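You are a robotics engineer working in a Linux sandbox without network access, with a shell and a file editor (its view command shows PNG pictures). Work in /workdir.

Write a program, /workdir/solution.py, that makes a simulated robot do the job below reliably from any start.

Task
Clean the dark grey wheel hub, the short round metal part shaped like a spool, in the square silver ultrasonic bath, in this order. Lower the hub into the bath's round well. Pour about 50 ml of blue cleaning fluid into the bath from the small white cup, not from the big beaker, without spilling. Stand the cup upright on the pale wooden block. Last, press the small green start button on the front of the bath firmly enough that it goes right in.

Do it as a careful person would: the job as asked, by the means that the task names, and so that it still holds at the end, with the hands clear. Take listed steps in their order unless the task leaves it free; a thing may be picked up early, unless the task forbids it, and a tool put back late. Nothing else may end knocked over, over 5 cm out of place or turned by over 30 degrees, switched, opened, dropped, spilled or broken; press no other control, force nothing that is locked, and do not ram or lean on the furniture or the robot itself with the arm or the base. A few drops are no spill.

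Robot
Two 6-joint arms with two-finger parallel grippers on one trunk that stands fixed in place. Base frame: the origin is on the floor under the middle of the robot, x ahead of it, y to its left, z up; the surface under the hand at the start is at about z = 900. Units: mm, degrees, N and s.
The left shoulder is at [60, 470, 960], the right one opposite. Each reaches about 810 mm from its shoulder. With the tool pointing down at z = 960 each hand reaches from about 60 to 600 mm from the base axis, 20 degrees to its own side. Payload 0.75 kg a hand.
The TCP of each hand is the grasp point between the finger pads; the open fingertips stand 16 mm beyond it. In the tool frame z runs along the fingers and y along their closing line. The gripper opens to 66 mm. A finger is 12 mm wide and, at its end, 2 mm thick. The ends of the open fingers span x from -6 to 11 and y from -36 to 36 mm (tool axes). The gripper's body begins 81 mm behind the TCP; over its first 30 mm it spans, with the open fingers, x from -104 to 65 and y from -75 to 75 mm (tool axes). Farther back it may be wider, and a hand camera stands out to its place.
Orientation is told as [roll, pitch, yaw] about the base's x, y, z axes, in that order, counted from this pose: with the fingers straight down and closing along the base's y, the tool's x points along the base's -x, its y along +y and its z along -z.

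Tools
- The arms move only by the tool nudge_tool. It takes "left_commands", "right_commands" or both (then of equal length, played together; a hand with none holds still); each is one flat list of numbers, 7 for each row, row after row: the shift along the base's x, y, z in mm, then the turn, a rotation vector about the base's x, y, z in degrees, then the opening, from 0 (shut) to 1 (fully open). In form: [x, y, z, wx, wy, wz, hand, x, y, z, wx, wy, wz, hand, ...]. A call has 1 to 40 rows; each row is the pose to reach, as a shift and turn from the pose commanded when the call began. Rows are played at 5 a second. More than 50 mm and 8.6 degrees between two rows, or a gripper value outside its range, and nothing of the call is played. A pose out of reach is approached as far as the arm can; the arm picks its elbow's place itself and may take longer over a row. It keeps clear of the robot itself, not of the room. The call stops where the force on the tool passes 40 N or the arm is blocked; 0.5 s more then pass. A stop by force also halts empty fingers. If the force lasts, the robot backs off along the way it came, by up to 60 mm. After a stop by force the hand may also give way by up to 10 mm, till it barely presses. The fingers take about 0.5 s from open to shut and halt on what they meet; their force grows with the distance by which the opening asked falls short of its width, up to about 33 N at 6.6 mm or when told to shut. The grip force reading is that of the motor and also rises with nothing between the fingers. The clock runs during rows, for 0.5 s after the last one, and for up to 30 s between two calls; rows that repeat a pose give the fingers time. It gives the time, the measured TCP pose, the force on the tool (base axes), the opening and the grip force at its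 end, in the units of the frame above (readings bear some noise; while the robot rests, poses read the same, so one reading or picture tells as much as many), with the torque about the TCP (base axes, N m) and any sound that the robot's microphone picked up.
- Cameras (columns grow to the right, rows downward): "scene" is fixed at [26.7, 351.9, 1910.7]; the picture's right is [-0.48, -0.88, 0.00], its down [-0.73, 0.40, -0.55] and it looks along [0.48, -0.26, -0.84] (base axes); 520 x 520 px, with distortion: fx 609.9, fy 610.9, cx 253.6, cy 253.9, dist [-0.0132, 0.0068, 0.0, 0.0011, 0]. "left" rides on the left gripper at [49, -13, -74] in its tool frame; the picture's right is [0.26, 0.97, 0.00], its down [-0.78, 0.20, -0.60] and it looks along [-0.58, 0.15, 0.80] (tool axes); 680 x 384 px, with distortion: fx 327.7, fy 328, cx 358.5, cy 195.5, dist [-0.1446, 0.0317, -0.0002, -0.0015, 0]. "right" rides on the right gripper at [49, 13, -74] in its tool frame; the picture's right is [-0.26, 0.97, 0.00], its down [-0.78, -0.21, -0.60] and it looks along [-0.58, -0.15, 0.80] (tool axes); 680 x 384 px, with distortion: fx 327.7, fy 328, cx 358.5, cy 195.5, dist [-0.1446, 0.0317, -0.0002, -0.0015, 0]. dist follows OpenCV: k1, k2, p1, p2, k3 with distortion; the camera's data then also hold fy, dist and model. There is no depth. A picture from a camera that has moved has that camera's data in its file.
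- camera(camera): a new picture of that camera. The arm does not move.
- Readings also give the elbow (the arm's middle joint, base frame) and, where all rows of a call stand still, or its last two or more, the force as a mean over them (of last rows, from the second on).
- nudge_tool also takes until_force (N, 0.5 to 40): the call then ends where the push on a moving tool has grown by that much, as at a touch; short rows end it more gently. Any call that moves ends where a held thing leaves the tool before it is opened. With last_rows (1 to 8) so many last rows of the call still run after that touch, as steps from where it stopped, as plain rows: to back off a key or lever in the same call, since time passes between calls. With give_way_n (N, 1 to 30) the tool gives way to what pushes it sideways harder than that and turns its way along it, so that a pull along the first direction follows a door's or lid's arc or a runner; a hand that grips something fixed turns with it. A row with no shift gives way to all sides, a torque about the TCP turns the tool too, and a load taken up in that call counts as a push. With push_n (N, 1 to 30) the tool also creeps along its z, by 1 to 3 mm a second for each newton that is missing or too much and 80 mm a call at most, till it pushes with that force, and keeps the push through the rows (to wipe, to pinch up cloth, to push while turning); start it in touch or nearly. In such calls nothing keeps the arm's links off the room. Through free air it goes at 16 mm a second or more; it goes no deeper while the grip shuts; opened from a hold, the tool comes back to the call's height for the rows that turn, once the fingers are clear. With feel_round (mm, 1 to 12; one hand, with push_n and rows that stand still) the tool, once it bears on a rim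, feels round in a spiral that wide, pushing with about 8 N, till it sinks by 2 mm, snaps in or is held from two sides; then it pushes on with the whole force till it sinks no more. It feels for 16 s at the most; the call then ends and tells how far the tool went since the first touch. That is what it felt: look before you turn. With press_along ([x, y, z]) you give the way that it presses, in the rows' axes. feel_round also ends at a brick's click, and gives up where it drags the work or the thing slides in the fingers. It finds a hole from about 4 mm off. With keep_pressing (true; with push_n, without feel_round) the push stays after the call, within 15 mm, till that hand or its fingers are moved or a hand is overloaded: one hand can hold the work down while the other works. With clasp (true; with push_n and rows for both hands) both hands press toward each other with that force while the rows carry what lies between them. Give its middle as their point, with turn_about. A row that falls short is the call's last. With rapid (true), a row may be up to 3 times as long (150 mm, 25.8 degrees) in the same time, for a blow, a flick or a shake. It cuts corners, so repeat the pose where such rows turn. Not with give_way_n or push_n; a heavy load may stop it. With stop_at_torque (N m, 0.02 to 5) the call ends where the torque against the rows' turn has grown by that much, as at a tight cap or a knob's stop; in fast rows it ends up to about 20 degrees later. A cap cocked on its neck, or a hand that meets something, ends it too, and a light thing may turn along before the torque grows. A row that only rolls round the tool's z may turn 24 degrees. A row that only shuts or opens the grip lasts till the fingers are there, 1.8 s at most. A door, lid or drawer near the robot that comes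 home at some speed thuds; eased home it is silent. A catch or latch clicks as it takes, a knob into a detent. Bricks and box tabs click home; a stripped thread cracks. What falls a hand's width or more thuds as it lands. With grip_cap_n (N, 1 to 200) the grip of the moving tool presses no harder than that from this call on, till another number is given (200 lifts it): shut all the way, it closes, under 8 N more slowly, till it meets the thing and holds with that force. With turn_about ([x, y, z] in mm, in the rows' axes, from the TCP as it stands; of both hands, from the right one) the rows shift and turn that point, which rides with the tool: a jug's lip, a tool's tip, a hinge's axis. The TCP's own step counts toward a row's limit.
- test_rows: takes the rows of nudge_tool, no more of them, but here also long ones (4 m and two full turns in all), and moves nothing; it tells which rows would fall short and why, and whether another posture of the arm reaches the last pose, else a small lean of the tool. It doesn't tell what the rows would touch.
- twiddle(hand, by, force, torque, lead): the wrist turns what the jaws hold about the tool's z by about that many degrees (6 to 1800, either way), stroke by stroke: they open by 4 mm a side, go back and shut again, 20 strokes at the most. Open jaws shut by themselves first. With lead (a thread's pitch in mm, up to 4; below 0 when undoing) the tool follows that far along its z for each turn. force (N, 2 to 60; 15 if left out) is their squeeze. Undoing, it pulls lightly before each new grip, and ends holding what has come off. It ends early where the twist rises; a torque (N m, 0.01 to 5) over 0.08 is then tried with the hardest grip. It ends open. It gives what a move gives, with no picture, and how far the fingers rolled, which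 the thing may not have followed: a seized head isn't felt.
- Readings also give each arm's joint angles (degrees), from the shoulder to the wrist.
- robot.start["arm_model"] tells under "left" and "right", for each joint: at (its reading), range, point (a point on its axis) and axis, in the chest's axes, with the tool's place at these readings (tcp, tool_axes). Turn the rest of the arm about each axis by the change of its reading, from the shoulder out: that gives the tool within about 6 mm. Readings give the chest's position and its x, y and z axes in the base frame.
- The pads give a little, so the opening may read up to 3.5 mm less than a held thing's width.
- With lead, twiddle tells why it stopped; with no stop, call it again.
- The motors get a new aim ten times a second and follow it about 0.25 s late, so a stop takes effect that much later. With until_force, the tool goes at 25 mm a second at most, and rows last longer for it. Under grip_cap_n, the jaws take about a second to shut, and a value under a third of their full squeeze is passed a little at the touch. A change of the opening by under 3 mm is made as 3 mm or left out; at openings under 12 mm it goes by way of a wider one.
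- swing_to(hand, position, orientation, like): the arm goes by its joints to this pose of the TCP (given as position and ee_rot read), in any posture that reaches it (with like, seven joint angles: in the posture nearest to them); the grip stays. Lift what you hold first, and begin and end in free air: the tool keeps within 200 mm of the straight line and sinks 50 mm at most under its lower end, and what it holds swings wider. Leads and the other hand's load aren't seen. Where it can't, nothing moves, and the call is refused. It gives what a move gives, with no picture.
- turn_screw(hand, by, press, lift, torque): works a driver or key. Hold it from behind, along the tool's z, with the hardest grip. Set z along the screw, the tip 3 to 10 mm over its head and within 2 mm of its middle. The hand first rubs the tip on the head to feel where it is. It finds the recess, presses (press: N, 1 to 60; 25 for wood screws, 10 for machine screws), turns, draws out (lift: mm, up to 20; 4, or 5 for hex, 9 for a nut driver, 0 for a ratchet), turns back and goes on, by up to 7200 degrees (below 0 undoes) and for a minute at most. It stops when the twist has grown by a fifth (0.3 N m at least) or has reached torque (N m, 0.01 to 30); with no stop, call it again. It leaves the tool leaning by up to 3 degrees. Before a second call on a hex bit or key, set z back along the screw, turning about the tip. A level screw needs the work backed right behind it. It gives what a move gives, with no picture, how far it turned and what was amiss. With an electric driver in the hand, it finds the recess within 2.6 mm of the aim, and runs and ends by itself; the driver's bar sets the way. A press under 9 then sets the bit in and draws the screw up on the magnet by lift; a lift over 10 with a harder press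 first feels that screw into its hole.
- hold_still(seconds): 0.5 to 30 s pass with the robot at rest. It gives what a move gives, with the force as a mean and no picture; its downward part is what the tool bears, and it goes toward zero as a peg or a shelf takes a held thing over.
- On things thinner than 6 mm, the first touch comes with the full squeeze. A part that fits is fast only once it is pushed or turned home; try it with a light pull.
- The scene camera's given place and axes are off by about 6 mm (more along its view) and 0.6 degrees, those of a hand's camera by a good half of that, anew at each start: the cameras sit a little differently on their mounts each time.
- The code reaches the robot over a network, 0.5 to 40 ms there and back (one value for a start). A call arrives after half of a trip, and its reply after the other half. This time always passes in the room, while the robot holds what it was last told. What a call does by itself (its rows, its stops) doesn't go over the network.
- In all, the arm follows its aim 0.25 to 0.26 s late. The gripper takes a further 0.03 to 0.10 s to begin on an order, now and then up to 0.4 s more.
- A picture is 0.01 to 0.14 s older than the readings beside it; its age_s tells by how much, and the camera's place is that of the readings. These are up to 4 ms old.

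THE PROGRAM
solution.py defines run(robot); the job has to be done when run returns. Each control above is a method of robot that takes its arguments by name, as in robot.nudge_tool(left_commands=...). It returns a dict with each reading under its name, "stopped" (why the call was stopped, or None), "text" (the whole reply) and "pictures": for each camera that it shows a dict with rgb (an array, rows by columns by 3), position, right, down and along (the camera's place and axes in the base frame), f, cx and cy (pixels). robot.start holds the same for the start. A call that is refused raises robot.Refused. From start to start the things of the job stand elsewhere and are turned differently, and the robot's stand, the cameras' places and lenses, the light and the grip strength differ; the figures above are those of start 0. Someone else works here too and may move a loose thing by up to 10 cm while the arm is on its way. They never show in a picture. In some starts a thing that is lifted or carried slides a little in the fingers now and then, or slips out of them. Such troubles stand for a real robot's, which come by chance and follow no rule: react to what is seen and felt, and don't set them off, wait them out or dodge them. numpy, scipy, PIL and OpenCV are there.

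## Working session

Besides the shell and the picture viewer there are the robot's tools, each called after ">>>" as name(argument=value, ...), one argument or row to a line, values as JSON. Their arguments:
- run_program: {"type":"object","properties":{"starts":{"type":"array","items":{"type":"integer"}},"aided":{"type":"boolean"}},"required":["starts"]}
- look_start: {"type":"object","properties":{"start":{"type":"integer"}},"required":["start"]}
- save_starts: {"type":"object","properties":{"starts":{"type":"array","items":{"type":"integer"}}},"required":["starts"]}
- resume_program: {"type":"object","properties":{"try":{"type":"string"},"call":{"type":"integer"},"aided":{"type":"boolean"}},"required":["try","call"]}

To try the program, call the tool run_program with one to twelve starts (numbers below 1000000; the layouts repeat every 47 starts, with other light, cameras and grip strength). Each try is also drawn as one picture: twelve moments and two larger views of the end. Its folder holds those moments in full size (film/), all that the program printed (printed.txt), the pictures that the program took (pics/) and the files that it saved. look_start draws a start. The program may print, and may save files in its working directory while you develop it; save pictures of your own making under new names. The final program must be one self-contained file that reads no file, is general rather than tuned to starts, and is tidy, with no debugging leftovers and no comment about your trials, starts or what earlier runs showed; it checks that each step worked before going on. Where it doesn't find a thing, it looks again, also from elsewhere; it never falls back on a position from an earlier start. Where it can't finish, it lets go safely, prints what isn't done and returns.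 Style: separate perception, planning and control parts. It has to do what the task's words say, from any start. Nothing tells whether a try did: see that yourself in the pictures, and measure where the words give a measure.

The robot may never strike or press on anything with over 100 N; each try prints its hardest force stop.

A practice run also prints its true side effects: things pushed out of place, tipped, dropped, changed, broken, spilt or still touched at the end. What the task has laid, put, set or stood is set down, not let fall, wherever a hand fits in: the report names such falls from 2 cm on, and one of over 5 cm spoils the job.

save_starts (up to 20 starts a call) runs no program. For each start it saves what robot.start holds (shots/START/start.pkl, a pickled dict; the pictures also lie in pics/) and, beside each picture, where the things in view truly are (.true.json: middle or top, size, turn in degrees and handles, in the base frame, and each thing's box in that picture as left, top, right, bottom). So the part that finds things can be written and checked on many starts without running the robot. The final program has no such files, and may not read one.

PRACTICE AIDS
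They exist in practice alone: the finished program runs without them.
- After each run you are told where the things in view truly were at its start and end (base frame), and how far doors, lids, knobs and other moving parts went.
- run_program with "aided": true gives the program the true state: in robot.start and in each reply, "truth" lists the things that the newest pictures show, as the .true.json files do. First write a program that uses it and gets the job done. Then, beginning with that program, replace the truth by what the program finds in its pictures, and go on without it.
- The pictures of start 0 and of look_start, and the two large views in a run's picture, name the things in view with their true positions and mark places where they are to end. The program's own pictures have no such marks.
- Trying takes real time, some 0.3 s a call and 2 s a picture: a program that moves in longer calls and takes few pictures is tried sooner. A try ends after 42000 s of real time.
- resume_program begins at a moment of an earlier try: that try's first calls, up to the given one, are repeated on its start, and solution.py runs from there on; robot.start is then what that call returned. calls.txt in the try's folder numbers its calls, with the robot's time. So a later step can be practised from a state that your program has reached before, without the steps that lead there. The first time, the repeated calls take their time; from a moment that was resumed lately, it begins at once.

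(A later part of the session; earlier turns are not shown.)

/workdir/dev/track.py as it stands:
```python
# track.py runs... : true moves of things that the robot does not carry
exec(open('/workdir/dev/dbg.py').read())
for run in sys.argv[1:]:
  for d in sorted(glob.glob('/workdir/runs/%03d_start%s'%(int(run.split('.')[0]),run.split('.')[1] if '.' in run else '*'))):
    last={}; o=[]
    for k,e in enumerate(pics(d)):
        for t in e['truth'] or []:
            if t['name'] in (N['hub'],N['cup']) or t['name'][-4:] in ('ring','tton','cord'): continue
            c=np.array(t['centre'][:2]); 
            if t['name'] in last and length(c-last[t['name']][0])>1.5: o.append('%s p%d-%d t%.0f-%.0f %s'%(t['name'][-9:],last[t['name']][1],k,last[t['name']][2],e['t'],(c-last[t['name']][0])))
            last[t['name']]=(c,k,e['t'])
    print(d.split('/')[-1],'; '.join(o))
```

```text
truly, at the start (base frame, mm): wheel hub with a proud bearing middle [302.0, 170.0, 922.0], turned -161.0 degrees; ultrasonic bath middle [557.0, 145.0, 970.0], turned -83.0 degrees; degreaser cup middle [263.0, 33.0, 935.0], turned 132.0 degrees; pine offcut middle [450.0, -93.0, 917.0], turned -173.0 degrees; ultrasonic bath start button middle [459.0, 67.0, 935.0], slid to -0.0 (shut 0.0, open 4.0); tarnished brass strip middle [279.0, -515.0, 906.0], turned 90.0 degrees; red charger clip middle [438.0, 560.0, 946.0], turned 90.0 degrees; beaker of cleaning fluid middle [418.0, 330.0, 965.0], turned 90.0 degrees; red charger lead middle [401.0, 515.0, 908.0]; black charger clip middle [438.0, 640.0, 946.0], turned 90.0 degrees; rusty steel bar middle [338.0, -300.0, 906.0], turned -90.0 degrees; oily rag middle [320.0, 244.0, 902.0], its own corners [[375.0, 217.0, 901.0], [373.0, 217.0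, 903.0], [265.0, 219.0, 903.0], [266.0, 219.0, 901.0]], 72% lying open; black charger lead middle [401.0, 685.0, 908.0]; car charger dial middle [597.0, 558.0, 975.0], turned to 0.0 degrees (shut 0.0, open 140.0); hub bearing middle [302.0, 170.0, 950.0], slid to 0.0 (shut 0.0, open 9.0); greasy sprocket middle [310.0, -750.0, 901.0], turned 90.0 degrees
truly, at the end (base frame, mm): wheel hub with a proud bearing middle [535.0, 110.0, 996.0], turned -161.0 degrees; ultrasonic bath middle [557.0, 145.0, 970.0], turned -83.0 degrees; degreaser cup middle [449.0, -95.0, 969.0], turned 135.0 degrees; pine offcut middle [450.0, -93.0, 917.0], turned -173.0 degrees; ultrasonic bath start button middle [459.0, 67.0, 935.0], slid to -0.0 (shut 0.0, open 4.0); hub bearing middle [535.0, 110.0, 1024.0], slid to 0.0 (shut 0.0, open 9.0); oily rag middle [320.0, 244.0, 902.0], its own corners [[375.0, 217.0, 901.0], [373.0, 217.0, 903.0], [265.0, 219.0, 903.0], [266.0, 219.0, 901.0]], 72% lying open; beaker of cleaning fluid middle [418.0, 330.0, 965.0], turned 90.0 degrees; rusty steel bar middle [338.0, -300.0, 906.0], turned -90.0 degrees; bench polisher switch middle [565.0, -300.0, 934.0], turned to -14.0 degrees (shut -14.0, open 14.0); wire wheel and mop middle [638.0, -300.0, 1030.0], turned to 0.0 degrees (shut 0.0, open 360.0); ultrasonic bath cord middle [761.0, 131.0, 940.0]; ultrasonic bath plug middle [837.0, 100.0, 1080.0], turned -90.0 degrees
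truly, parts that move: ultrasonic bath start button slides from 0 (shut) to 4 (open) mm: -0 at the start, -0 to 4 on the way, -0 at the end; car charger dial turns from 0 (shut) to 140 (open) degrees: 0 at the start, 0 to 0 on the way, 0 at the end; hub bearing slides from 0 (shut) to 9 (open) mm: 0 at the start, 0 to 0 on the way, 0 at the end; bench polisher switch turns from -14 (shut) to 14 (open) degrees: -14 at the start, -14 to -14 on the way, -14 at the end; wire wheel and mop turns from 0 (shut) to 360 (open) degrees: 0 at the start, 0 to 0 on the way, 0 at the end; earth strips drawer slides from 0 (shut) to 115 (open) mm: 0 at the start, 0 to 0 on the way, 0 at the end; speaker strips drawer slides from 0 (shut) to 115 (open) mm: 0 at the start, 0 to 0 on the way, 0 at the end; bell strips drawer slides from 0 (shut) to 115 (open) mm: 0 at the start, 0 to 0 on the way, 0 at the end
POUR t 106.5 V 98.1 last 62.1
LEFT 46.5 poured 51.6 t 113.3
PRESS 7.0 [ 0.9 -3.7 -1.6] ['click'] [-13.3, 14.3, 1.2] t 123.4
DONE t 124.9

start 16: the program ran to its end; ended at 121 s after 80 calls; force stops 0; side effects: none; picture: runs/027_start16/film.png
truly, at the start (base frame, mm): wheel hub with a proud bearing middle [264.0, 292.0, 922.0], turned -117.0 degrees; ultrasonic bath middle [705.0, 297.0, 973.0], turned -99.0 degrees; degreaser cup middle [283.0, 189.0, 935.0], turned 179.0 degrees; pine offcut middle [403.0, 29.0, 917.0], turned 160.0 degrees; ultrasonic bath start button middle [591.0, 248.0, 935.0], slid to -0.0 (shut 0.0, open 4.0); beaker of cleaning fluid middle [418.0, 480.0, 965.0], turned 90.0 degrees; oily rag middle [320.0, 394.0, 902.0], its own corners [[375.0, 367.0, 901.0], [373.0, 367.0, 903.0], [265.0, 369.0, 903.0], [266.0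, 369.0, 901.0]], 72% lying open; tarnished brass strip middle [279.0, -365.0, 906.0], turned 90.0 degrees; hub bearing middle [264.0, 292.0, 950.0], slid to 0.0 (shut 0.0, open 9.0); greasy sprocket middle [310.0, -600.0, 901.0], turned 90.0 degrees; red charger lead middle [401.0, 665.0, 908.0]; drill quill middle [518.0, -750.0, 1319.0], slid to -0.0 (shut 0.0, open 60.0); pillar drill on button middle [474.0, -725.0, 1415.0], slid to -0.0 (shut 0.0, open 4.0); rusty steel bar middle [338.0, -150.0, 906.0], turned -90.0 degrees; car charger dial middle [597.0, 708.0, 975.0], turned to 0.0 degrees (shut 0.0, open 140.0)
truly, at the end (base frame, mm): wheel hub with a proud bearing middle [676.0, 262.0, 999.0], turned -59.0 degrees; ultrasonic bath middle [706.0, 296.0, 973.0], turned -98.0 degrees; degreaser cup middle [402.0, 28.0, 969.0], turned 177.0 degrees; pine offcut middle [403.0, 29.0, 917.0], turned 160.0 degrees; ultrasonic bath start button middle [593.0, 246.0, 935.0], slid to -0.0 (shut 0.0, open 4.0); hub bearing middle [675.0, 262.0, 1026.0], slid to 0.0 (shut 0.0, open 9.0); beaker of cleaning fluid middle [418.0, 480.0, 965.0], turned 90.0 degrees; tarnished brass strip middle [279.0, -365.0, 906.0], turned 90.0 degrees; oily rag middle [320.0, 394.0, 902.0], its own corners [[375.0, 367.0, 901.0], [373.0, 367.0, 903.0], [265.0, 369.0, 903.0], [266.0, 369.0, 901.0]], 72% lying open; ultrasonic bath plug middle [837.0, 250.0, 1080.0], turned -90.0 degrees; rusty steel bar middle [338.0, -150.0, 906.0], turned -90.0 degrees; greasy sprocket middle [310.0, -600.0, 901.0], turned 90.0 degrees; bench polisher switch middle [565.0, -150.0, 934.0], turned to -14.0 degrees (shut -14.0, open 14.0); wire wheel and mop middle [638.0, -150.0, 1030.0], turned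 to 0.0 degrees (shut 0.0, open 360.0); earth strips drawer middle [767.0, 313.0, 1323.0], slid to 0.0 (shut 0.0, open 115.0); speaker strips drawer middle [767.0, 198.0, 1323.0], slid to 0.0 (shut 0.0, open 115.0)
truly, parts that move: ultrasonic bath start button slides from 0 (shut) to 4 (open) mm: -0 at the start, -0 to 4 on the way, -0 at the end; hub bearing slides from 0 (shut) to 9 (open) mm: 0 at the start, 0 to 0 on the way, 0 at the end; drill quill slides from 0 (shut) to 60 (open) mm: -0 at the start, -0 to -0 on the way, -0 at the end; pillar drill on button slides from 0 (shut) to 4 (open) mm: -0 at the start, -0 to -0 on the way, -0 at the end; car charger dial turns from 0 (shut) to 140 (open) degrees: 0 at the start, 0 to 0 on the way, 0 at the end; earth strips drawer slides from 0 (shut) to 115 (open) mm: 0 at the start, 0 to 0 on the way, 0 at the end; bell strips drawer slides from 0 (shut) to 115 (open) mm: 0 at the start, 0 to 0 on the way, 0 at the end; speaker strips drawer slides from 0 (shut) to 115 (open) mm: 0 at the start, 0 to 0 on the way, 0 at the end
POUR t 101.5 V 89.5 last 64.9
LEFT 38.5 poured 51.0 t 108.9
PRESS 7.0 [ 6.2 -4.3 -1.9] ['click'] [-16.5, 5.2, 4.6] t 119.8
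DONE t 121.4

start 17: the program ran to its end; ended at 136 s after 86 calls; force stops 0; side effects: none; picture: runs/027_start17/film.png
truly, at the start (base frame, mm): wheel hub with a proud bearing middle [271.0, 68.0, 922.0], turned -71.0 degrees; ultrasonic bath middle [684.0, 136.0, 970.0], turned -87.0 degrees; degreaser cup middle [495.0, -4.0, 935.0], turned -20.0 degrees; pine offcut middle [302.0, -75.0, 917.0], turned 160.0 degrees; ultrasonic bath start button middle [581.0, 66.0, 935.0], slid to -0.0 (shut 0.0, open 4.0); red charger clip middle [438.0, 510.0, 946.0], turned 90.0 degrees; red charger lead middle [401.0, 465.0, 908.0]; tarnished brass strip middle [279.0, -565.0, 906.0], turned 90.0 degrees; black charger clip middle [438.0, 590.0, 946.0], turned 90.0 degrees; rusty steel bar middle [338.0, -350.0, 906.0], turned -90.0 degrees; beaker of cleaning fluid middle [418.0, 280.0, 965.0], turned 90.0 degrees; black charger lead middle [401.0, 635.0, 908.0]; car charger dial middle [597.0, 508.0, 975.0], turned to 0.0 degrees (shut 0.0, open 140.0); bench polisher switch middle [565.0, -350.0, 934.0], turned to -14.0 degrees (shut -14.0, open 14.0); oily rag middle [320.0, 194.0, 902.0], its own corners [[375.0, 167.0, 901.0], [373.0, 167.0, 903.0], [265.0, 169.0, 903.0], [266.0, 169.0, 901.0]], 72% lying open; wire wheel and mop middle [638.0, -350.0, 1030.0], turned to 0.0 degrees (shut 0.0, open 360.0)
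truly, at the end (base frame, mm): wheel hub with a proud bearing middle [666.0, 163.0, 996.0], turned -39.0 degrees; ultrasonic bath middle [684.0, 136.0, 970.0], turned -87.0 degrees; degreaser cup middle [298.0, -76.0, 969.0], turned -26.0 degrees; pine offcut middle [302.0, -75.0, 917.0], turned 160.0 degrees; ultrasonic bath start button middle [581.0, 66.0, 935.0], slid to -0.0 (shut 0.0, open 4.0); hub bearing middle [666.0, 163.0, 1024.0], slid to 0.0 (shut 0.0, open 9.0); beaker of cleaning fluid middle [418.0, 280.0, 965.0], turned 90.0 degrees; oily rag middle [320.0, 194.0, 902.0], its own corners [[375.0, 167.0, 901.0], [373.0, 167.0, 903.0], [265.0, 169.0, 903.0], [266.0, 169.0, 901.0]], 72% lying open; rusty steel bar middle [338.0, -350.0, 906.0], turned -90.0 degrees; ultrasonic bath cord middle [823.0, 86.0, 941.0]; ultrasonic bath plug middle [837.0, 50.0, 1080.0], turned -90.0 degrees; bench polisher switch middle [565.0, -350.0, 934.0], turned to -14.0 degrees (shut -14.0, open 14.0); wire wheel and mop middle [638.0, -350.0, 1030.0], turned to 0.0 degrees (shut 0.0, open 360.0); red charger lead middle [401.0, 465.0, 908.0]; speaker strip middle [763.0, 9.0, 1315.0], turned -97.0 degrees; earth strip middle [760.0, 126.0, 1315.0], turned -95.0 degrees
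truly, parts that move: ultrasonic bath start button slides from 0 (shut) to 4 (open) mm: -0 at the start, -0 to 4 on the way, -0 at the end; car charger dial turns from 0 (shut) to 140 (open) degrees: 0 at the start, 0 to 0 on the way, 0 at the end; bench polisher switch turns from -14 (shut) to 14 (open) degrees: -14 at the start, -14 to -14 on the way, -14 at the end; wire wheel and mop turns from 0 (shut) to 360 (open) degrees: 0 at the start, 0 to 0 on the way, 0 at the end; hub bearing slides from 0 (shut) to 9 (open) mm: 0 at the start, 0 to 0 on the way, 0 at the end; bell strips drawer slides from 0 (shut) to 115 (open) mm: 0 at the start, 0 to 0 on the way, 0 at the end; earth strips drawer slides from 0 (shut) to 115 (open) mm: 0 at the start, 0 to 0 on the way, 0 at the end; trailer strips drawer slides from 0 (shut) to 115 (open) mm: 0 at the start, 0 to 0 on the way, 0 at the end
POUR t 113.3 V 71.1 last 71.8
LEFT 19.7 poured 51.5 t 121.8
PRESS 7.0 [ 1.8 -2.9 -3.2] ['click'] [-19.2, 16.8, 0.7] t 134.2
DONE t 135.7

start 18: the program ran to its end; ended at 108 s after 78 calls; force stops 0; side effects: none; picture: runs/027_start18/film.png
truly, at the start (base frame, mm): wheel hub with a proud bearing middle [301.0, 226.0, 922.0], turned 96.0 degrees; ultrasonic bath middle [634.0, 307.0, 970.0], turned -96.0 degrees; degreaser cup middle [400.0, 132.0, 935.0], turned 147.0 degrees; pine offcut middle [316.0, -22.0, 917.0], turned 175.0 degrees; ultrasonic bath start button middle [521.0, 254.0, 935.0], slid to -0.0 (shut 0.0, open 4.0); beaker of cleaning fluid middle [418.0, 430.0, 965.0], turned 90.0 degrees; tarnished brass strip middle [279.0, -415.0, 906.0], turned 90.0 degrees; oily rag middle [320.0, 344.0, 902.0], its own corners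 [[375.0, 317.0, 901.0], [373.0, 317.0, 903.0], [265.0, 319.0, 903.0], [266.0, 319.0, 901.0]], 72% lying open; red charger lead middle [401.0, 615.0, 908.0]; greasy sprocket middle [310.0, -650.0, 901.0], turned 90.0 degrees; red charger clip middle [438.0, 660.0, 946.0], turned 90.0 degrees; hub bearing middle [301.0, 226.0, 950.0], slid to 0.0 (shut 0.0, open 9.0); rusty steel bar middle [338.0, -200.0, 906.0], turned -90.0 degrees; car charger dial middle [597.0, 658.0, 975.0], turned to 0.0 degrees (shut 0.0, open 140.0); drill chuck middle [518.0, -800.0, 1243.0], turned to 0.0 degrees (shut 0.0, open 360.0); black charger lead middle [401.0, 785.0, 908.0]
truly, at the end (base frame, mm): wheel hub with a proud bearing middle [642.0, 341.0, 996.0], turned 141.0 degrees; ultrasonic bath middle [636.0, 307.0, 970.0], turned -95.0 degrees; degreaser cup middle [317.0, -19.0, 969.0], turned 140.0 degrees; pine offcut middle [316.0, -22.0, 917.0], turned 175.0 degrees; ultrasonic bath start button middle [524.0, 252.0, 935.0], slid to -0.0 (shut 0.0, open 4.0); beaker of cleaning fluid middle [418.0, 430.0, 965.0], turned 90.0 degrees; oily rag middle [320.0, 344.0, 902.0], its own corners [[375.0, 317.0, 901.0], [373.0, 317.0, 903.0], [265.0, 319.0, 903.0], [266.0, 319.0, 901.0]], 72% lying open; hub bearing middle [642.0, 341.0, 1024.0], slid to 0.0 (shut 0.0, open 9.0); tarnished brass strip middle [279.0, -415.0, 906.0], turned 90.0 degrees; rusty steel bar middle [338.0, -200.0, 906.0], turned -90.0 degrees; ultrasonic bath cord middle [809.0, 246.0, 938.0]; red charger lead middle [401.0, 615.0, 908.0]; bench polisher switch middle [565.0, -200.0, 934.0], turned to -14.0 degrees (shut -14.0, open 14.0); greasy sprocket middle [310.0, -650.0, 901.0], turned 90.0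 degrees; ultrasonic bath plug middle [837.0, 200.0, 1080.0], turned -90.0 degrees; wire wheel and mop middle [638.0, -200.0, 1030.0], turned to 0.0 degrees (shut 0.0, open 360.0)
truly, parts that move: ultrasonic bath start button slides from 0 (shut) to 4 (open) mm: -0 at the start, -0 to 4 on the way, -0 at the end; hub bearing slides from 0 (shut) to 9 (open) mm: 0 at the start, 0 to 0 on the way, 0 at the end; car charger dial turns from 0 (shut) to 140 (open) degrees: 0 at the start, 0 to 0 on the way, 0 at the end; drill chuck turns from 0 (shut) to 360 (open) degrees: 0 at the start, 0 to 0 on the way, 0 at the end; drill quill slides from 0 (shut) to 60 (open) mm: -0 at the start, -0 to -0 on the way, -0 at the end; bell strips drawer slides from 0 (shut) to 115 (open) mm: 0 at the start, 0 to 0 on the way, 0 at the end; earth strips drawer slides from 0 (shut) to 115 (open) mm: 0 at the start, 0 to 0 on the way, 0 at the end; bench polisher switch turns from -14 (shut) to 14 (open) degrees: -14 at the start, -14 to -14 on the way, -14 at the end
POUR t 89.8 V 84.1 last 66.8
LEFT 34.4 poured 49.7 t 97.0
PRESS 7.0 [ 4.6 -4.5 -5. ] ['click'] [-21.1, 8.1, 1.8] t 106.5
DONE t 108.1

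start 25: the program ran to its end; ended at 117 s after 89 calls; force stops 0; side effects: none; picture: runs/027_start25/film.png
truly, at the start (base frame, mm): wheel hub with a proud bearing middle [313.0, 224.0, 922.0], turned 9.0 degrees; ultrasonic bath middle [616.0, 200.0, 970.0], turned -90.0 degrees; degreaser cup middle [449.0, 138.0, 935.0], turned 144.0 degrees; pine offcut middle [276.0, 61.0, 917.0], turned -156.0 degrees; beaker of cleaning fluid middle [418.0, 380.0, 965.0], turned 90.0 degrees; tarnished brass strip middle [279.0, -465.0, 906.0], turned 90.0 degrees; red charger lead middle [401.0, 565.0, 908.0]; red charger clip middle [438.0, 610.0, 946.0], turned 90.0 degrees; oily rag middle [320.0, 294.0, 902.0], its own corners [[375.0, 267.0, 901.0], [373.0, 267.0, 903.0], [265.0, 269.0, 903.0], [266.0, 269.0, 901.0]], 72% lying open; hub bearing middle [313.0, 224.0, 950.0], slid to 0.0 (shut 0.0, open 9.0); rusty steel bar middle [338.0, -250.0, 906.0], turned -90.0 degrees; greasy sprocket middle [310.0, -700.0, 901.0], turned 90.0 degrees; car charger dial middle [597.0, 608.0, 975.0], turned to 0.0 degrees (shut 0.0, open 140.0); black charger lead middle [401.0, 735.0, 908.0]; bench polisher switch middle [565.0, -250.0, 934.0], turned to -14.0 degrees (shut -14.0, open 14.0); wire wheel and mop middle [638.0, -250.0, 1030.0], turned to 0.0 degrees (shut 0.0, open 360.0)
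truly, at the end (base frame, mm): wheel hub with a proud bearing middle [636.0, 239.0, 996.0], turned 45.0 degrees; ultrasonic bath middle [616.0, 200.0, 970.0], turned -90.0 degrees; degreaser cup middle [283.0, 62.0, 969.0], turned 123.0 degrees; pine offcut middle [276.0, 61.0, 917.0], turned -156.0 degrees; ultrasonic bath start button middle [510.0, 135.0, 935.0], slid to -0.0 (shut 0.0, open 4.0); oily rag middle [320.0, 294.0, 902.0], its own corners [[375.0, 267.0, 901.0], [373.0, 267.0, 903.0], [265.0, 269.0, 903.0], [266.0, 269.0, 901.0]], 72% lying open; hub bearing middle [636.0, 239.0, 1024.0], slid to 0.0 (shut 0.0, open 9.0); beaker of cleaning fluid middle [418.0, 380.0, 965.0], turned 90.0 degrees; tarnished brass strip middle [279.0, -465.0, 906.0], turned 90.0 degrees; rusty steel bar middle [338.0, -250.0, 906.0], turned -90.0 degrees; ultrasonic bath cord middle [798.0, 174.0, 938.0]; bench polisher switch middle [565.0, -250.0, 934.0], turned to -14.0 degrees (shut -14.0, open 14.0); wire wheel and mop middle [638.0, -250.0, 1030.0], turned to 0.0 degrees (shut 0.0, open 360.0); ultrasonic bath plug middle [837.0, 150.0, 1080.0], turned -90.0 degrees; greasy sprocket middle [310.0, -700.0, 901.0], turned 90.0 degrees; red charger lead middle [401.0, 565.0, 908.0]
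truly, parts that move: hub bearing slides from 0 (shut) to 9 (open) mm: 0 at the start, 0 to 0 on the way, 0 at the end; car charger dial turns from 0 (shut) to 140 (open) degrees: 0 at the start, 0 to 0 on the way, 0 at the end; bench polisher switch turns from -14 (shut) to 14 (open) degrees: -14 at the start, -14 to -14 on the way, -14 at the end; wire wheel and mop turns from 0 (shut) to 360 (open) degrees: 0 at the start, 0 to 0 on the way, 0 at the end; earth strips drawer slides from 0 (shut) to 115 (open) mm: 0 at the start, 0 to 0 on the way, 0 at the end; bell strips drawer slides from 0 (shut) to 115 (open) mm: 0 at the start, 0 to 0 on the way, 0 at the end; ultrasonic bath start button slides from 0 (shut) to 4 (open) mm: -0 at the start, -0 to 4 on the way, -0 at the end; speaker strips drawer slides from 0 (shut) to 115 (open) mm: 0 at the start, 0 to 0 on the way, 0 at the end
POUR t 98.3 V 73.2 last 70.9
LEFT 25.4 poured 47.8 t 105.1
PRESS 7.0 [ 0.7 -2.9 -6.1] ['click'] [-15.4, 10.9, 0.5] t 115.5
DONE t 117.0

start 29: the program ran to its end; ended at 126 s after 89 calls; force stops 0; side effects: none; picture: runs/027_start29/film.png
truly, at the start (base frame, mm): wheel hub with a proud bearing middle [282.0, 113.0, 922.0], turned -37.0 degrees; ultrasonic bath middle [667.0, 299.0, 970.0], turned -91.0 degrees; degreaser cup middle [498.0, 37.0, 935.0], turned 32.0 degrees; pine offcut middle [283.0, -65.0, 917.0], turned 144.0 degrees; ultrasonic bath start button middle [560.0, 236.0, 935.0], slid to -0.0 (shut 0.0, open 4.0); beaker of cleaning fluid middle [418.0, 380.0, 965.0], turned 90.0 degrees; tarnished brass strip middle [279.0, -465.0, 906.0], turned 90.0 degrees; red charger lead middle [401.0, 565.0, 908.0]; red charger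 clip middle [438.0, 610.0, 946.0], turned 90.0 degrees; oily rag middle [320.0, 294.0, 902.0], its own corners [[375.0, 267.0, 901.0], [373.0, 267.0, 903.0], [265.0, 269.0, 903.0], [266.0, 269.0, 901.0]], 72% lying open; rusty steel bar middle [338.0, -250.0, 906.0], turned -90.0 degrees; greasy sprocket middle [310.0, -700.0, 901.0], turned 90.0 degrees; car charger dial middle [597.0, 608.0, 975.0], turned to 0.0 degrees (shut 0.0, open 140.0); black charger lead middle [401.0, 735.0, 908.0]; bench polisher switch middle [565.0, -250.0, 934.0], turned to -14.0 degrees (shut -14.0, open 14.0); hub bearing middle [282.0, 113.0, 950.0], slid to 0.0 (shut 0.0, open 9.0)
truly, at the end (base frame, mm): wheel hub with a proud bearing middle [678.0, 333.0, 996.0], turned 32.0 degrees; ultrasonic bath middle [668.0, 299.0, 970.0], turned -91.0 degrees; degreaser cup middle [286.0, -66.0, 969.0], turned 9.0 degrees; pine offcut middle [283.0, -65.0, 917.0], turned 144.0 degrees; ultrasonic bath start button middle [561.0, 236.0, 935.0], slid to -0.0 (shut 0.0, open 4.0); beaker of cleaning fluid middle [418.0, 380.0, 965.0], turned 90.0 degrees; oily rag middle [320.0, 294.0, 902.0], its own corners [[375.0, 267.0, 901.0], [373.0, 267.0, 903.0], [265.0, 269.0, 903.0], [266.0, 269.0, 901.0]], 72% lying open; hub bearing middle [678.0, 333.0, 1024.0], slid to 0.0 (shut 0.0, open 9.0); rusty steel bar middle [338.0, -250.0, 906.0], turned -90.0 degrees; tarnished brass strip middle [279.0, -465.0, 906.0], turned 90.0 degrees; ultrasonic bath cord middle [818.0, 212.0, 944.0]; red charger lead middle [401.0, 565.0, 908.0]; ultrasonic bath plug middle [837.0, 150.0, 1080.0], turned -90.0 degrees; car charger dial middle [597.0, 608.0, 975.0], turned to 0.0 degrees (shut 0.0, open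 140.0); bench polisher switch middle [565.0, -250.0, 934.0], turned to -14.0 degrees (shut -14.0, open 14.0); wire wheel and mop middle [638.0, -250.0, 1030.0], turned to 0.0 degrees (shut 0.0, open 360.0)
truly, parts that move: ultrasonic bath start button slides from 0 (shut) to 4 (open) mm: -0 at the start, -0 to 4 on the way, -0 at the end; car charger dial turns from 0 (shut) to 140 (open) degrees: 0 at the start, 0 to 0 on the way, 0 at the end; bench polisher switch turns from -14 (shut) to 14 (open) degrees: -14 at the start, -14 to -14 on the way, -14 at the end; hub bearing slides from 0 (shut) to 9 (open) mm: 0 at the start, 0 to 0 on the way, 0 at the end; wire wheel and mop turns from 0 (shut) to 360 (open) degrees: 0 at the start, 0 to 0 on the way, 0 at the end; bell strips drawer slides from 0 (shut) to 115 (open) mm: 0 at the start, 0 to 0 on the way, 0 at the end; trailer strips drawer slides from 0 (shut) to 115 (open) mm: 0 at the start, 0 to 0 on the way, 0 at the end; drill chuck turns from 0 (shut) to 360 (open) degrees: 0 at the start, 0 to 0 on the way, 0 at the end
POUR t 108.6 V 91.0 last 64.4
LEFT 39.3 poured 51.7 t 116.3
PRESS 7.0 [ 2.3 -1.3 -7.1] ['click'] [-20.5, 10.6, 1.9] t 125.0
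DONE t 126.5

start 31: the program ran to its end; ended at 123 s after 92 calls; force stops 0; side effects: none; picture: runs/027_start31/film.png
truly, at the start (base frame, mm): wheel hub with a proud bearing middle [249.0, 124.0, 922.0], turned -178.0 degrees; ultrasonic bath middle [575.0, 166.0, 970.0], turned -84.0 degrees; degreaser cup middle [402.0, 183.0, 935.0], turned 168.0 degrees; pine offcut middle [316.0, -45.0, 917.0], turned 31.0 degrees; ultrasonic bath start button middle [476.0, 90.0, 935.0], slid to -0.0 (shut 0.0, open 4.0); beaker of cleaning fluid middle [418.0, 380.0, 965.0], turned 90.0 degrees; tarnished brass strip middle [279.0, -465.0, 906.0], turned 90.0 degrees; red charger lead middle [401.0, 565.0, 908.0]; red charger clip middle [438.0, 610.0, 946.0], turned 90.0 degrees; oily rag middle [320.0, 294.0, 902.0], its own corners [[375.0, 267.0, 901.0], [373.0, 267.0, 903.0], [265.0, 269.0, 903.0], [266.0, 269.0, 901.0]], 72% lying open; rusty steel bar middle [338.0, -250.0, 906.0], turned -90.0 degrees; greasy sprocket middle [310.0, -700.0, 901.0], turned 90.0 degrees; car charger dial middle [597.0, 608.0, 975.0], turned to 0.0 degrees (shut 0.0, open 140.0); black charger lead middle [401.0, 735.0, 908.0]; hub bearing middle [249.0, 124.0, 950.0], slid to 0.0 (shut 0.0, open 9.0); bench polisher switch middle [565.0, -250.0, 934.0], turned to -14.0 degrees (shut -14.0, open 14.0)
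truly, at the end (base frame, mm): wheel hub with a proud bearing middle [570.0, 134.0, 996.0], turned -159.0 degrees; ultrasonic bath middle [590.0, 168.0, 970.0], turned -88.0 degrees; degreaser cup middle [318.0, -46.0, 969.0], turned 95.0 degrees; pine offcut middle [316.0, -45.0, 917.0], turned 30.0 degrees; ultrasonic bath start button middle [487.0, 98.0, 935.0], slid to -0.0 (shut 0.0, open 4.0); hub bearing middle [570.0, 134.0, 1024.0], slid to 0.0 (shut 0.0, open 9.0); oily rag middle [320.0, 294.0, 902.0], its own corners [[375.0, 267.0, 901.0], [373.0, 267.0, 903.0], [265.0, 269.0, 903.0], [266.0, 269.0, 901.0]], 72% lying open; beaker of cleaning fluid middle [418.0, 380.0, 965.0], turned 90.0 degrees; tarnished brass strip middle [279.0, -465.0, 906.0], turned 90.0 degrees; wire wheel and mop middle [638.0, -250.0, 1030.0], turned to 0.0 degrees (shut 0.0, open 360.0); rusty steel bar middle [338.0, -250.0, 906.0], turned -90.0 degrees; bench polisher switch middle [565.0, -250.0, 934.0], turned to -14.0 degrees (shut -14.0, open 14.0); ultrasonic bath cord middle [782.0, 161.0, 938.0]; 6 mm drills box middle [725.0, -355.0, 1398.0], turned -97.0 degrees; drill spray spray can middle [740.0, -454.0, 1417.0], turned -134.0 degrees; 5 mm drills box middle [731.0, -257.0, 1398.0], turned -92.0 degrees
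truly, parts that move: ultrasonic bath start button slides from 0 (shut) to 4 (open) mm: -0 at the start, -0 to 3.6 on the way, -0 at the end; car charger dial turns from 0 (shut) to 140 (open) degrees: 0 at the start, 0 to 0 on the way, 0 at the end; hub bearing slides from 0 (shut) to 9 (open) mm: 0 at the start, 0 to 0 on the way, 0 at the end; bench polisher switch turns from -14 (shut) to 14 (open) degrees: -14 at the start, -14 to -14 on the way, -14 at the end; wire wheel and mop turns from 0 (shut) to 360 (open) degrees: 0 at the start, 0 to 0 on the way, 0 at the end; earth strips drawer slides from 0 (shut) to 115 (open) mm: 0 at the start, 0 to 0 on the way, 0 at the end; drill chuck turns from 0 (shut) to 360 (open) degrees: 0 at the start, 0 to 0 on the way, 0 at the end; speaker strips drawer slides from 0 (shut) to 115 (open) mm: 0 at the start, 0 to 0 on the way, 0 at the end
POUR t 103.5 V 78.8 last 68.7
LEFT 28.4 poured 50.4 t 110.6
PRESS 7.0 [ 1.8  0.  -1.7] ['click'] [-13.2, 13.1, 0.7] t 121.5
DONE t 123.0

start 32: the program ran to its end; ended at 127 s after 86 calls; force stops 1, the hardest at 40 N; side effects: none; picture: runs/027_start32/film.png
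truly, at the start (base frame, mm): wheel hub with a proud bearing middle [293.0, 183.0, 922.0], turned -33.0 degrees; ultrasonic bath middle [644.0, 125.0, 970.0], turned -104.0 degrees; degreaser cup middle [401.0, 86.0, 935.0], turned 46.0 degrees; pine offcut middle [329.0, -65.0, 917.0], turned -140.0 degrees; ultrasonic bath start button middle [525.0, 86.0, 935.0], slid to -0.0 (shut 0.0, open 4.0); beaker of cleaning fluid middle [418.0, 380.0, 965.0], turned 90.0 degrees; tarnished brass strip middle [279.0, -465.0, 906.0], turned 90.0 degrees; red charger lead middle [401.0, 565.0, 908.0]; red charger clip middle [438.0, 610.0, 946.0], turned 90.0 degrees; oily rag middle [320.0, 294.0, 902.0], its own corners [[375.0, 267.0, 901.0], [373.0, 267.0, 903.0], [265.0, 269.0, 903.0], [266.0, 269.0, 901.0]], 72% lying open; black charger clip middle [438.0, 690.0, 946.0], turned 90.0 degrees; rusty steel bar middle [338.0, -250.0, 906.0], turned -90.0 degrees; greasy sprocket middle [310.0, -700.0, 901.0], turned 90.0 degrees; hub bearing middle [293.0, 183.0, 950.0], slid to 0.0 (shut 0.0, open 9.0); car charger dial middle [597.0, 608.0, 975.0], turned to 0.0 degrees (shut 0.0, open 140.0); black charger lead middle [401.0, 735.0, 908.0]
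truly, at the end (base frame, mm): wheel hub with a proud bearing middle [656.0, 154.0, 996.0], turned -7.0 degrees; ultrasonic bath middle [644.0, 125.0, 970.0], turned -104.0 degrees; degreaser cup middle [331.0, -68.0, 969.0], turned 42.0 degrees; pine offcut middle [329.0, -65.0, 917.0], turned -140.0 degrees; ultrasonic bath start button middle [525.0, 86.0, 935.0], slid to -0.0 (shut 0.0, open 4.0); hub bearing middle [656.0, 154.0, 1024.0], slid to 0.0 (shut 0.0, open 9.0); oily rag middle [320.0, 294.0, 902.0], its own corners [[375.0, 267.0, 901.0], [373.0, 267.0, 903.0], [265.0, 269.0, 903.0], [266.0, 269.0, 901.0]], 72% lying open; beaker of cleaning fluid middle [418.0, 380.0, 965.0], turned 90.0 degrees; rusty steel bar middle [338.0, -250.0, 906.0], turned -90.0 degrees; tarnished brass strip middle [279.0, -465.0, 906.0], turned 90.0 degrees; ultrasonic bath cord middle [812.0, 118.0, 943.0]; bench polisher switch middle [565.0, -250.0, 934.0], turned to -14.0 degrees (shut -14.0, open 14.0); ultrasonic bath plug middle [837.0, 150.0, 1080.0], turned -90.0 degrees; wire wheel and mop middle [638.0, -250.0, 1030.0], turned to 0.0 degrees (shut 0.0, open 360.0)
truly, parts that move: ultrasonic bath start button slides from 0 (shut) to 4 (open) mm: -0 at the start, -0 to 4 on the way, -0 at the end; hub bearing slides from 0 (shut) to 9 (open) mm: 0 at the start, 0 to 0 on the way, 0 at the end; car charger dial turns from 0 (shut) to 140 (open) degrees: 0 at the start, 0 to 0 on the way, 0 at the end; bench polisher switch turns from -14 (shut) to 14 (open) degrees: -14 at the start, -14 to -14 on the way, -14 at the end; wire wheel and mop turns from 0 (shut) to 360 (open) degrees: 0 at the start, 0 to 0 on the way, 0 at the end; earth strips drawer slides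 from 0 (shut) to 115 (open) mm: 0 at the start, 0 to 0 on the way, 0 at the end; speaker strips drawer slides from 0 (shut) to 115 (open) mm: 0 at the start, 0 to 0 on the way, 0 at the end; bell strips drawer slides from 0 (shut) to 115 (open) mm: 0 at the start, 0 to 0 on the way, 0 at the end
POUR t 105.6 V 86.9 last 65.8
LEFT 39.9 poured 47.0 t 114.2
PRESS 7.0 [ 6.3 -1.7 -1.2] ['None'] [-14.7, 13.6, 1.8] t 124.2
PRESS 11.0 [ 8.6 -3.3 -2.4] ['None', 'click'] [-18.7, 15.3, 1.8] t 125.1
DONE t 126.7

start 33: the program ran to its end; ended at 118 s after 89 calls; force stops 0; side effects: none; picture: runs/027_start33/film.png
truly, at the start (base frame, mm): wheel hub with a proud bearing middle [294.0, 119.0, 922.0], turned -15.0 degrees; ultrasonic bath middle [579.0, 191.0, 970.0], turned -88.0 degrees; degreaser cup middle [413.0, 151.0, 935.0], turned -18.0 degrees; pine offcut middle [324.0, -26.0, 917.0], turned -76.0 degrees; ultrasonic bath start button middle [475.0, 122.0, 935.0], slid to -0.0 (shut 0.0, open 4.0); beaker of cleaning fluid middle [418.0, 380.0, 965.0], turned 90.0 degrees; tarnished brass strip middle [279.0, -465.0, 906.0], turned 90.0 degrees; red charger lead middle [401.0, 565.0, 908.0]; red charger clip middle [438.0, 610.0, 946.0], turned 90.0 degrees; oily rag middle [320.0, 294.0, 902.0], its own corners [[375.0, 267.0, 901.0], [373.0, 267.0, 903.0], [265.0, 269.0, 903.0], [266.0, 269.0, 901.0]], 72% lying open; black charger clip middle [438.0, 690.0, 946.0], turned 90.0 degrees; rusty steel bar middle [338.0, -250.0, 906.0], turned -90.0 degrees; greasy sprocket middle [310.0, -700.0, 901.0], turned 90.0 degrees; car charger dial middle [597.0, 608.0, 975.0], turned to 0.0 degrees (shut 0.0, open 140.0); black charger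 lead middle [401.0, 735.0, 908.0]; hub bearing middle [294.0, 119.0, 950.0], slid to 0.0 (shut 0.0, open 9.0)
truly, at the end (base frame, mm): wheel hub with a proud bearing middle [597.0, 220.0, 996.0], turned 30.0 degrees; ultrasonic bath middle [579.0, 191.0, 970.0], turned -88.0 degrees; degreaser cup middle [325.0, -28.0, 969.0], turned -44.0 degrees; pine offcut middle [324.0, -26.0, 917.0], turned -76.0 degrees; ultrasonic bath start button middle [475.0, 122.0, 935.0], slid to -0.0 (shut 0.0, open 4.0); hub bearing middle [597.0, 220.0, 1024.0], slid to 0.0 (shut 0.0, open 9.0); oily rag middle [320.0, 294.0, 902.0], its own corners [[375.0, 267.0, 901.0], [373.0, 267.0, 903.0], [265.0, 269.0, 903.0], [266.0, 269.0, 901.0]], 72% lying open; beaker of cleaning fluid middle [418.0, 380.0, 965.0], turned 90.0 degrees; tarnished brass strip middle [279.0, -465.0, 906.0], turned 90.0 degrees; rusty steel bar middle [338.0, -250.0, 906.0], turned -90.0 degrees; bench polisher switch middle [565.0, -250.0, 934.0], turned to -14.0 degrees (shut -14.0, open 14.0); ultrasonic bath cord middle [775.0, 172.0, 939.0]; wire wheel and mop middle [638.0, -250.0, 1030.0], turned to 0.0 degrees (shut 0.0, open 360.0); ultrasonic bath plug middle [837.0, 150.0, 1080.0], turned -90.0 degrees
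truly, parts that move: ultrasonic bath start button slides from 0 (shut) to 4 (open) mm: -0 at the start, -0 to 4 on the way, -0 at the end; car charger dial turns from 0 (shut) to 140 (open) degrees: 0 at the start, 0 to 0 on the way, 0 at the end; hub bearing slides from 0 (shut) to 9 (open) mm: 0 at the start, 0 to 0 on the way, 0 at the end; bench polisher switch turns from -14 (shut) to 14 (open) degrees: -14 at the start, -14 to -14 on the way, -14 at the end; wire wheel and mop turns from 0 (shut) to 360 (open) degrees: 0 at the start, 0 to 0 on the way, 0 at the end; bell strips drawer slides from 0 (shut) to 115 (open) mm: 0 at the start, 0 to 0 on the way, 0 at the end; earth strips drawer slides from 0 (shut) to 115 (open) mm: 0 at the start, 0 to 0 on the way, 0 at the end; speaker strips drawer slides from 0 (shut) to 115 (open) mm: 0 at the start, 0 to 0 on the way, 0 at the end
POUR t 98.5 V 85.5 last 66.3
LEFT 33.3 poured 52.1 t 105.3
PRESS 7.0 [ 1.4 -5.2 -4.9] ['click'] [-13.2, 10.9, 1.6] t 116.1
DONE t 117.7
```

```bash
cd /workdir && ls runs | tail -15 && cat runs/027_start31/out.txt | cut -c1-220 | tail -70
```

```text
025_start8
025_start9
026_start27
027_start1
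027_start10
027_start12
027_start14
027_start16
027_start17
027_start18
027_start25
027_start29
027_start31
027_start32
027_start33
  low way [array([390., 215., 987.])]
 p12 left hub held at [384.1 211.2 925. ] lean 1.0 sup 0.85 view 0.77 true [386.0, 218.0, 948.0] err [-2. -7.  1.]
     grip [ 0.4 -1.1 63.9] tilt 25.6 width 29.0 t 32.5 pinch 8.536585365853659
 p13 left hub held at [ 579.8  160.5 1074.3] lean 9.5 sup 0.86 view 0.77 true [578.0, 171.0, 1096.0] err [  2. -11.   8.]
     grip [-0.1 -0.3 63.8] tilt 29.2 width 29.0 t 36.2 pinch 8.536585365853659
 p14 right bath check at [574.2 151.5 899.8] lean 0.5 sup 0.36 view 0.88 true [590.0, 168.0, 970.0] err [-16. -17.  -0.]
 p14 right bath search at [590.2 156.1 901. ] lean 0.5 sup 0.89 view 0.85 true [590.0, 168.0, 970.0] err [  0. -12.   1.]
 p15 left hub held at [ 592.7  154.5 1076.3] lean 12.7 sup 0.85 view 0.77 true [591.0, 166.0, 1098.0] err [  2. -11.  10.]
     grip [-0.1 -0.3 63.8] tilt 29.3 width 29.0 t 37.5 pinch 8.536585365853659
 p16 right bath check at [590.5 156.3 901. ] lean 0.5 sup 0.88 view 0.85 true [590.0, 168.0, 970.0] err [  0. -12.   1.]
  lower 10.0 [-0.8 -1.1 -0.1] 41.2
 p17 left hub held at [568.6 124.4 974.4] lean 0.6 sup 0.86 view 0.77 true [570.0, 134.0, 996.0] err [ -1. -10.   0.]
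     grip [-0.2 -0.2 63.9] tilt 29.6 width 29.0 t 41.2 pinch 8.536585365853659
 p18 left hub  at [568.3 125.5 974.9] lean 0.6 sup 0.89 view 1.00 true [570.0, 134.0, 996.0] err [-2. -9.  1.]
     offsets [ 0.  -0.  -0.1 -2.7 -0.3 -1.1] now [566.7 125.2 974.2] 0.3 doubt [ 0.3  0.3  1.1  0.7  0.8 20. ]
 p19 left block  at [310. -50. 899.] lean 0.1 sup 0.88 view 0.85 true [316.0, -45.0, 917.0] err [-6. -5. -1.]
     offsets [ 0.  -0.1 -0.1 -2.7 -0.3 -1.2] now [309.9 -50.5 899.6] 0.1 doubt [0.5 0.4 0.8 0.8 1.1 0.5]
 p20 right block note at [325.1 -40.1 906.7] lean 1.4 sup 0.83 view 1.00 true [316.0, -45.0, 917.0] err [9. 5. 7.]
 p21 left bath  at [591.  159.2 898.6] lean 1.1 sup 0.74 view 0.75 true [590.0, 168.0, 970.0] err [ 1. -9. -1.]
     offsets [ 0.  -0.2 -0.1 -3.1  0.3 -1.4] now [586.3 158.4 898. ] 0.4 doubt [0.3 0.5 0.7 0.6 0.6 0.3]
 p22 right bath note at [603.9 171.7 911.6] lean 0.4 sup 0.84 view 0.91 true [590.0, 168.0, 970.0] err [14.  4. 12.]
 p23 left cup  at [508.8  81.4 911.1] lean 5.1 sup 0.34 view 1.00 true [452.0, 210.0, 935.0] err [  57. -129.   11.]
 p24 scene cup  at [449.9 207.2 900.1] lean 0.0 sup 0.86 view 1.00 true [452.0, 210.0, 935.0] err [-2. -3.  0.]
 p25 left cup  at [447.5 202.4 899.7] lean 1.4 sup 0.85 view 1.00 true [452.0, 210.0, 935.0] err [-5. -8. -0.]
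  fluid 77.75736332452935
     offsets [-0.  -0.2 -0.2 -2.9  0.8 -0.9] now [447.5 206.2 899.4] 0.5 doubt [ 0.2  0.2  0.6  0.9  0.6 19.9]
 p26 left cup  at [447.5 207.6 901.3] lean 0.7 sup 0.94 view 1.00 true [452.0, 210.0, 935.0] err [-5. -2.  1.]
  fluid 80.33667615900278
     offsets [-0.  -0.1 -0.1 -2.5  0.6 -1.5] now [448.4 206.9 900.8] 0.5 doubt [ 0.2  0.2  0.4  1.   0.7 20. ]
 p27 left cup  at [449.2 207.1 900.7] lean 0.7 sup 0.99 view 0.80 true [452.0, 210.0, 935.0] err [-3. -3.  1.]
  fluid 78.18751116278597
     offsets [-0.  -0.1 -0.1 -2.7  0.2 -1.7] now [448.8 205.3 900.3] 0.2 doubt [ 0.1  0.1  0.3  0.3  0.3 20. ]
  off [-0.5  0.4 -0.1]
 p28 left cup  at [449.  205.1 900.7] lean 0.3 sup 0.95 view 0.70 true [452.0, 210.0, 935.0] err [-3. -5.  1.]
  fluid 78.58987847700776
     offsets [-0.  -0.1 -0.1 -2.8  0.1 -1.7] now [448.8 204.4 900.2] 0.1 doubt [ 0.1  0.1  0.2  0.3  0.2 20. ]
  off [-0.7  0.3  0. ]
 p29 left cup  at [449.  204.6 900.2] lean 0.2 sup 0.98 view 0.64 true [452.0, 210.0, 935.0] err [-3. -5.  0.]
  fluid 78.58987847700776
     offsets [-0.  -0.  -0.1 -2.7  0.  -1.8] now [449.2 204.5 900.1] 0.1 doubt [ 0.1  0.1  0.2  0.5  0.3 20. ]
  off [-0.6 -0.1 -0.7]
width 59.2 14.8
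 p30 left cup held at [449.9 205.  927.5] lean 0.6 sup 0.98 view 0.65 true [453.0, 210.0, 963.0] err [-3. -5. -1.]
     grip [-8.8 -0.1 26.5] tilt 44.7 width 59.2 t 90.1 pinch 0.0
 p31 left cup held at [450.1 205.1 927.5] lean 0.8 sup 0.98 view 0.65 true [453.0, 210.0, 963.0] err [-3. -5. -0.]
     grip [-9.  -0.1 26.5] tilt 44.5 width 59.2 t 90.1 pinch 0.0
  fluid 77.9 cup lean 0.8 ('true', 0)
CHECKPOINT pour call 71 t 90.1
 p32 left cup held at [ 554.4  146.3 1081. ] lean 1.1 sup 0.98 view 0.65 true [559.0, 155.0, 1116.0] err [-5. -9.  1.]
     grip [-9.  -0.2 26.5] tilt 44.5 width 59.2 t 95.5 pinch 0.0
  fluid 78.8 cup lean 1.1 ('true', 1)
 p33 right bath check at [585.7 160.5 897.6] lean 0.2 sup 0.82 view 0.92 true [590.0, 168.0, 970.0] err [-4. -7. -2.]
 p34 right block check at [309.6 -50.4 899.6] lean 0.1 sup 0.83 view 1.00 true [316.0, -45.0, 917.0] err [-6. -5. -0.]
 p35 left cup held at [ 573.9  112.8 1062.7] lean 33.2 sup 0.97 view 0.65 true [587.0, 141.0, 1091.0] err [-13. -28.  26.]
     grip [-9.  -0.1 26.6] tilt 44.4 width 59.2 t 103.5 pinch 0.0
  cup lean 33.2 ('true', 33)
POUR t 103.5 V 78.8 last 68.7
 p36 left cup held at [309.1 -49.9 978.3] lean 0.9 sup 0.98 view 0.65 true [315.0, -44.0, 1014.0] err [-6. -6.  0.]
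     grip [-9.  -0.2 26.5] tilt 44.4 width 59.0 t 110.6 pinch 0.0
  fluid 28.4 cup lean 0.9 ('true', 1)
LEFT 28.4 poured 50.4 t 110.6
 p37 right block check at [309.3 -50.2 899.1] lean 0.2 sup 0.67 view 0.90 true [316.0, -45.0, 917.0] err [-7. -5. -1.]
 p37 right block search at [309.4 -50.4 899.3] lean 0.2 sup 0.67 view 0.90 true [316.0, -45.0, 917.0] err [-7. -5. -1.]
  lower 10.0 [ 2.8 -1.5 -0.5] 112.5
 p38 right cup stands at [310.8 -50.6 934.2] lean 0.7 sup 0.67 view 1.00 true [318.0, -46.0, 969.0] err [-7. -5.  0.]
 p39 left bath  at [587.5 164.  894.6] lean 2.5 sup 0.93 view 0.81 true [590.0, 168.0, 970.0] err [-3. -4. -5.]
     offsets [ 0.  -0.1 -0.2 -1.9  0.9 -2.6] now [590.6 167.1 901.2] 1.3 doubt [0.8 0.8 1.  0.2 0.7 0.5]
PRESS 7.0 [ 1.8  0.  -1.7] ['click'] [-13.2, 13.1, 0.7] t 121.5
The hub is in the bath, the fluid poured, the cup on the block and the bath started.
DONE t 123.0
```

```bash
cd /workdir && python3 dev/track.py 27.31 | tail -40; cat dev/mvs.py | head -40; cat dev/build.py; cat dev/sub.py
```

```text
027_start31 onic bath p11-12 t29-32 [15.  2.]
# mvs.py run t0 t1
exec(open('/workdir/dev/dbg.py').read())
s0=pickle.load(open('/workdir/shots/0/start.pkl','rb')); K=Kinematics(s0,'left')
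for e in load(sys.argv[1]):
    if e['kind']=='move' and e['side']=='left' and float(sys.argv[2])<=e['reply']['t']<=float(sys.argv[3]):
        r=e['reply']; T=K.forward(e['q']+e['offsets']); C=K.forward(e['cmd'][-1]+e['offsets'])
        print(r['t'],len(e['cmd']),'at',T.at.round(0),'cmd-at',(C.at-T.at).round(0),'q',e['q'].round(0),'lead',(e['cmd'][-1]-e['q']).round(1),'F',r.get('left_force'),'w',r['left_width'],(r['stopped'] or '')[:22],r.get('heard') or '')
import sys,glob,base64,pickle
# usage: build.py [final] [extra.py ...] [ckpt.pkl]
args=sys.argv[1:]; final='final' in args
parts=[open(f).read() for f in sorted(glob.glob('/workdir/src/*.py'))]
if final:
    text='\n\n'.join(parts); text=''.join(l for l in text.splitlines(True) if '# DEV' not in l)
else:
    text='\n\n'.join(parts+[open('/workdir/dev/devlib.py').read()]+[open(a).read() for a in args if a.endswith('.py')])
    ck=[a for a in args if a.endswith('.pkl')]
    if ck:
        b=open(ck[0],'rb').read(); print('call',pickle.loads(b)['calls'])
        text+='\ndef run(robot):\n    resumed(dev_restore(robot,%r))\n'%base64.b64encode(b).decode()
    text+='''
_run = run
def run(robot):
    try: _run(Counted(robot))
    finally: dev_dump()
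'''
open('/workdir/solution.py','w').write(text)
compile(text,'solution.py','exec')
def sub(p,old,new):
    s=open(p).read(); assert s.count(old)==1,(p,old,s.count(old)); open(p,'w').write(s.replace(old,new))
H,V,P,C,J=['/workdir/src/'+n for n in('a_head.py','b_percep.py','c_plan.py','d_control.py','e_job.py')]
```

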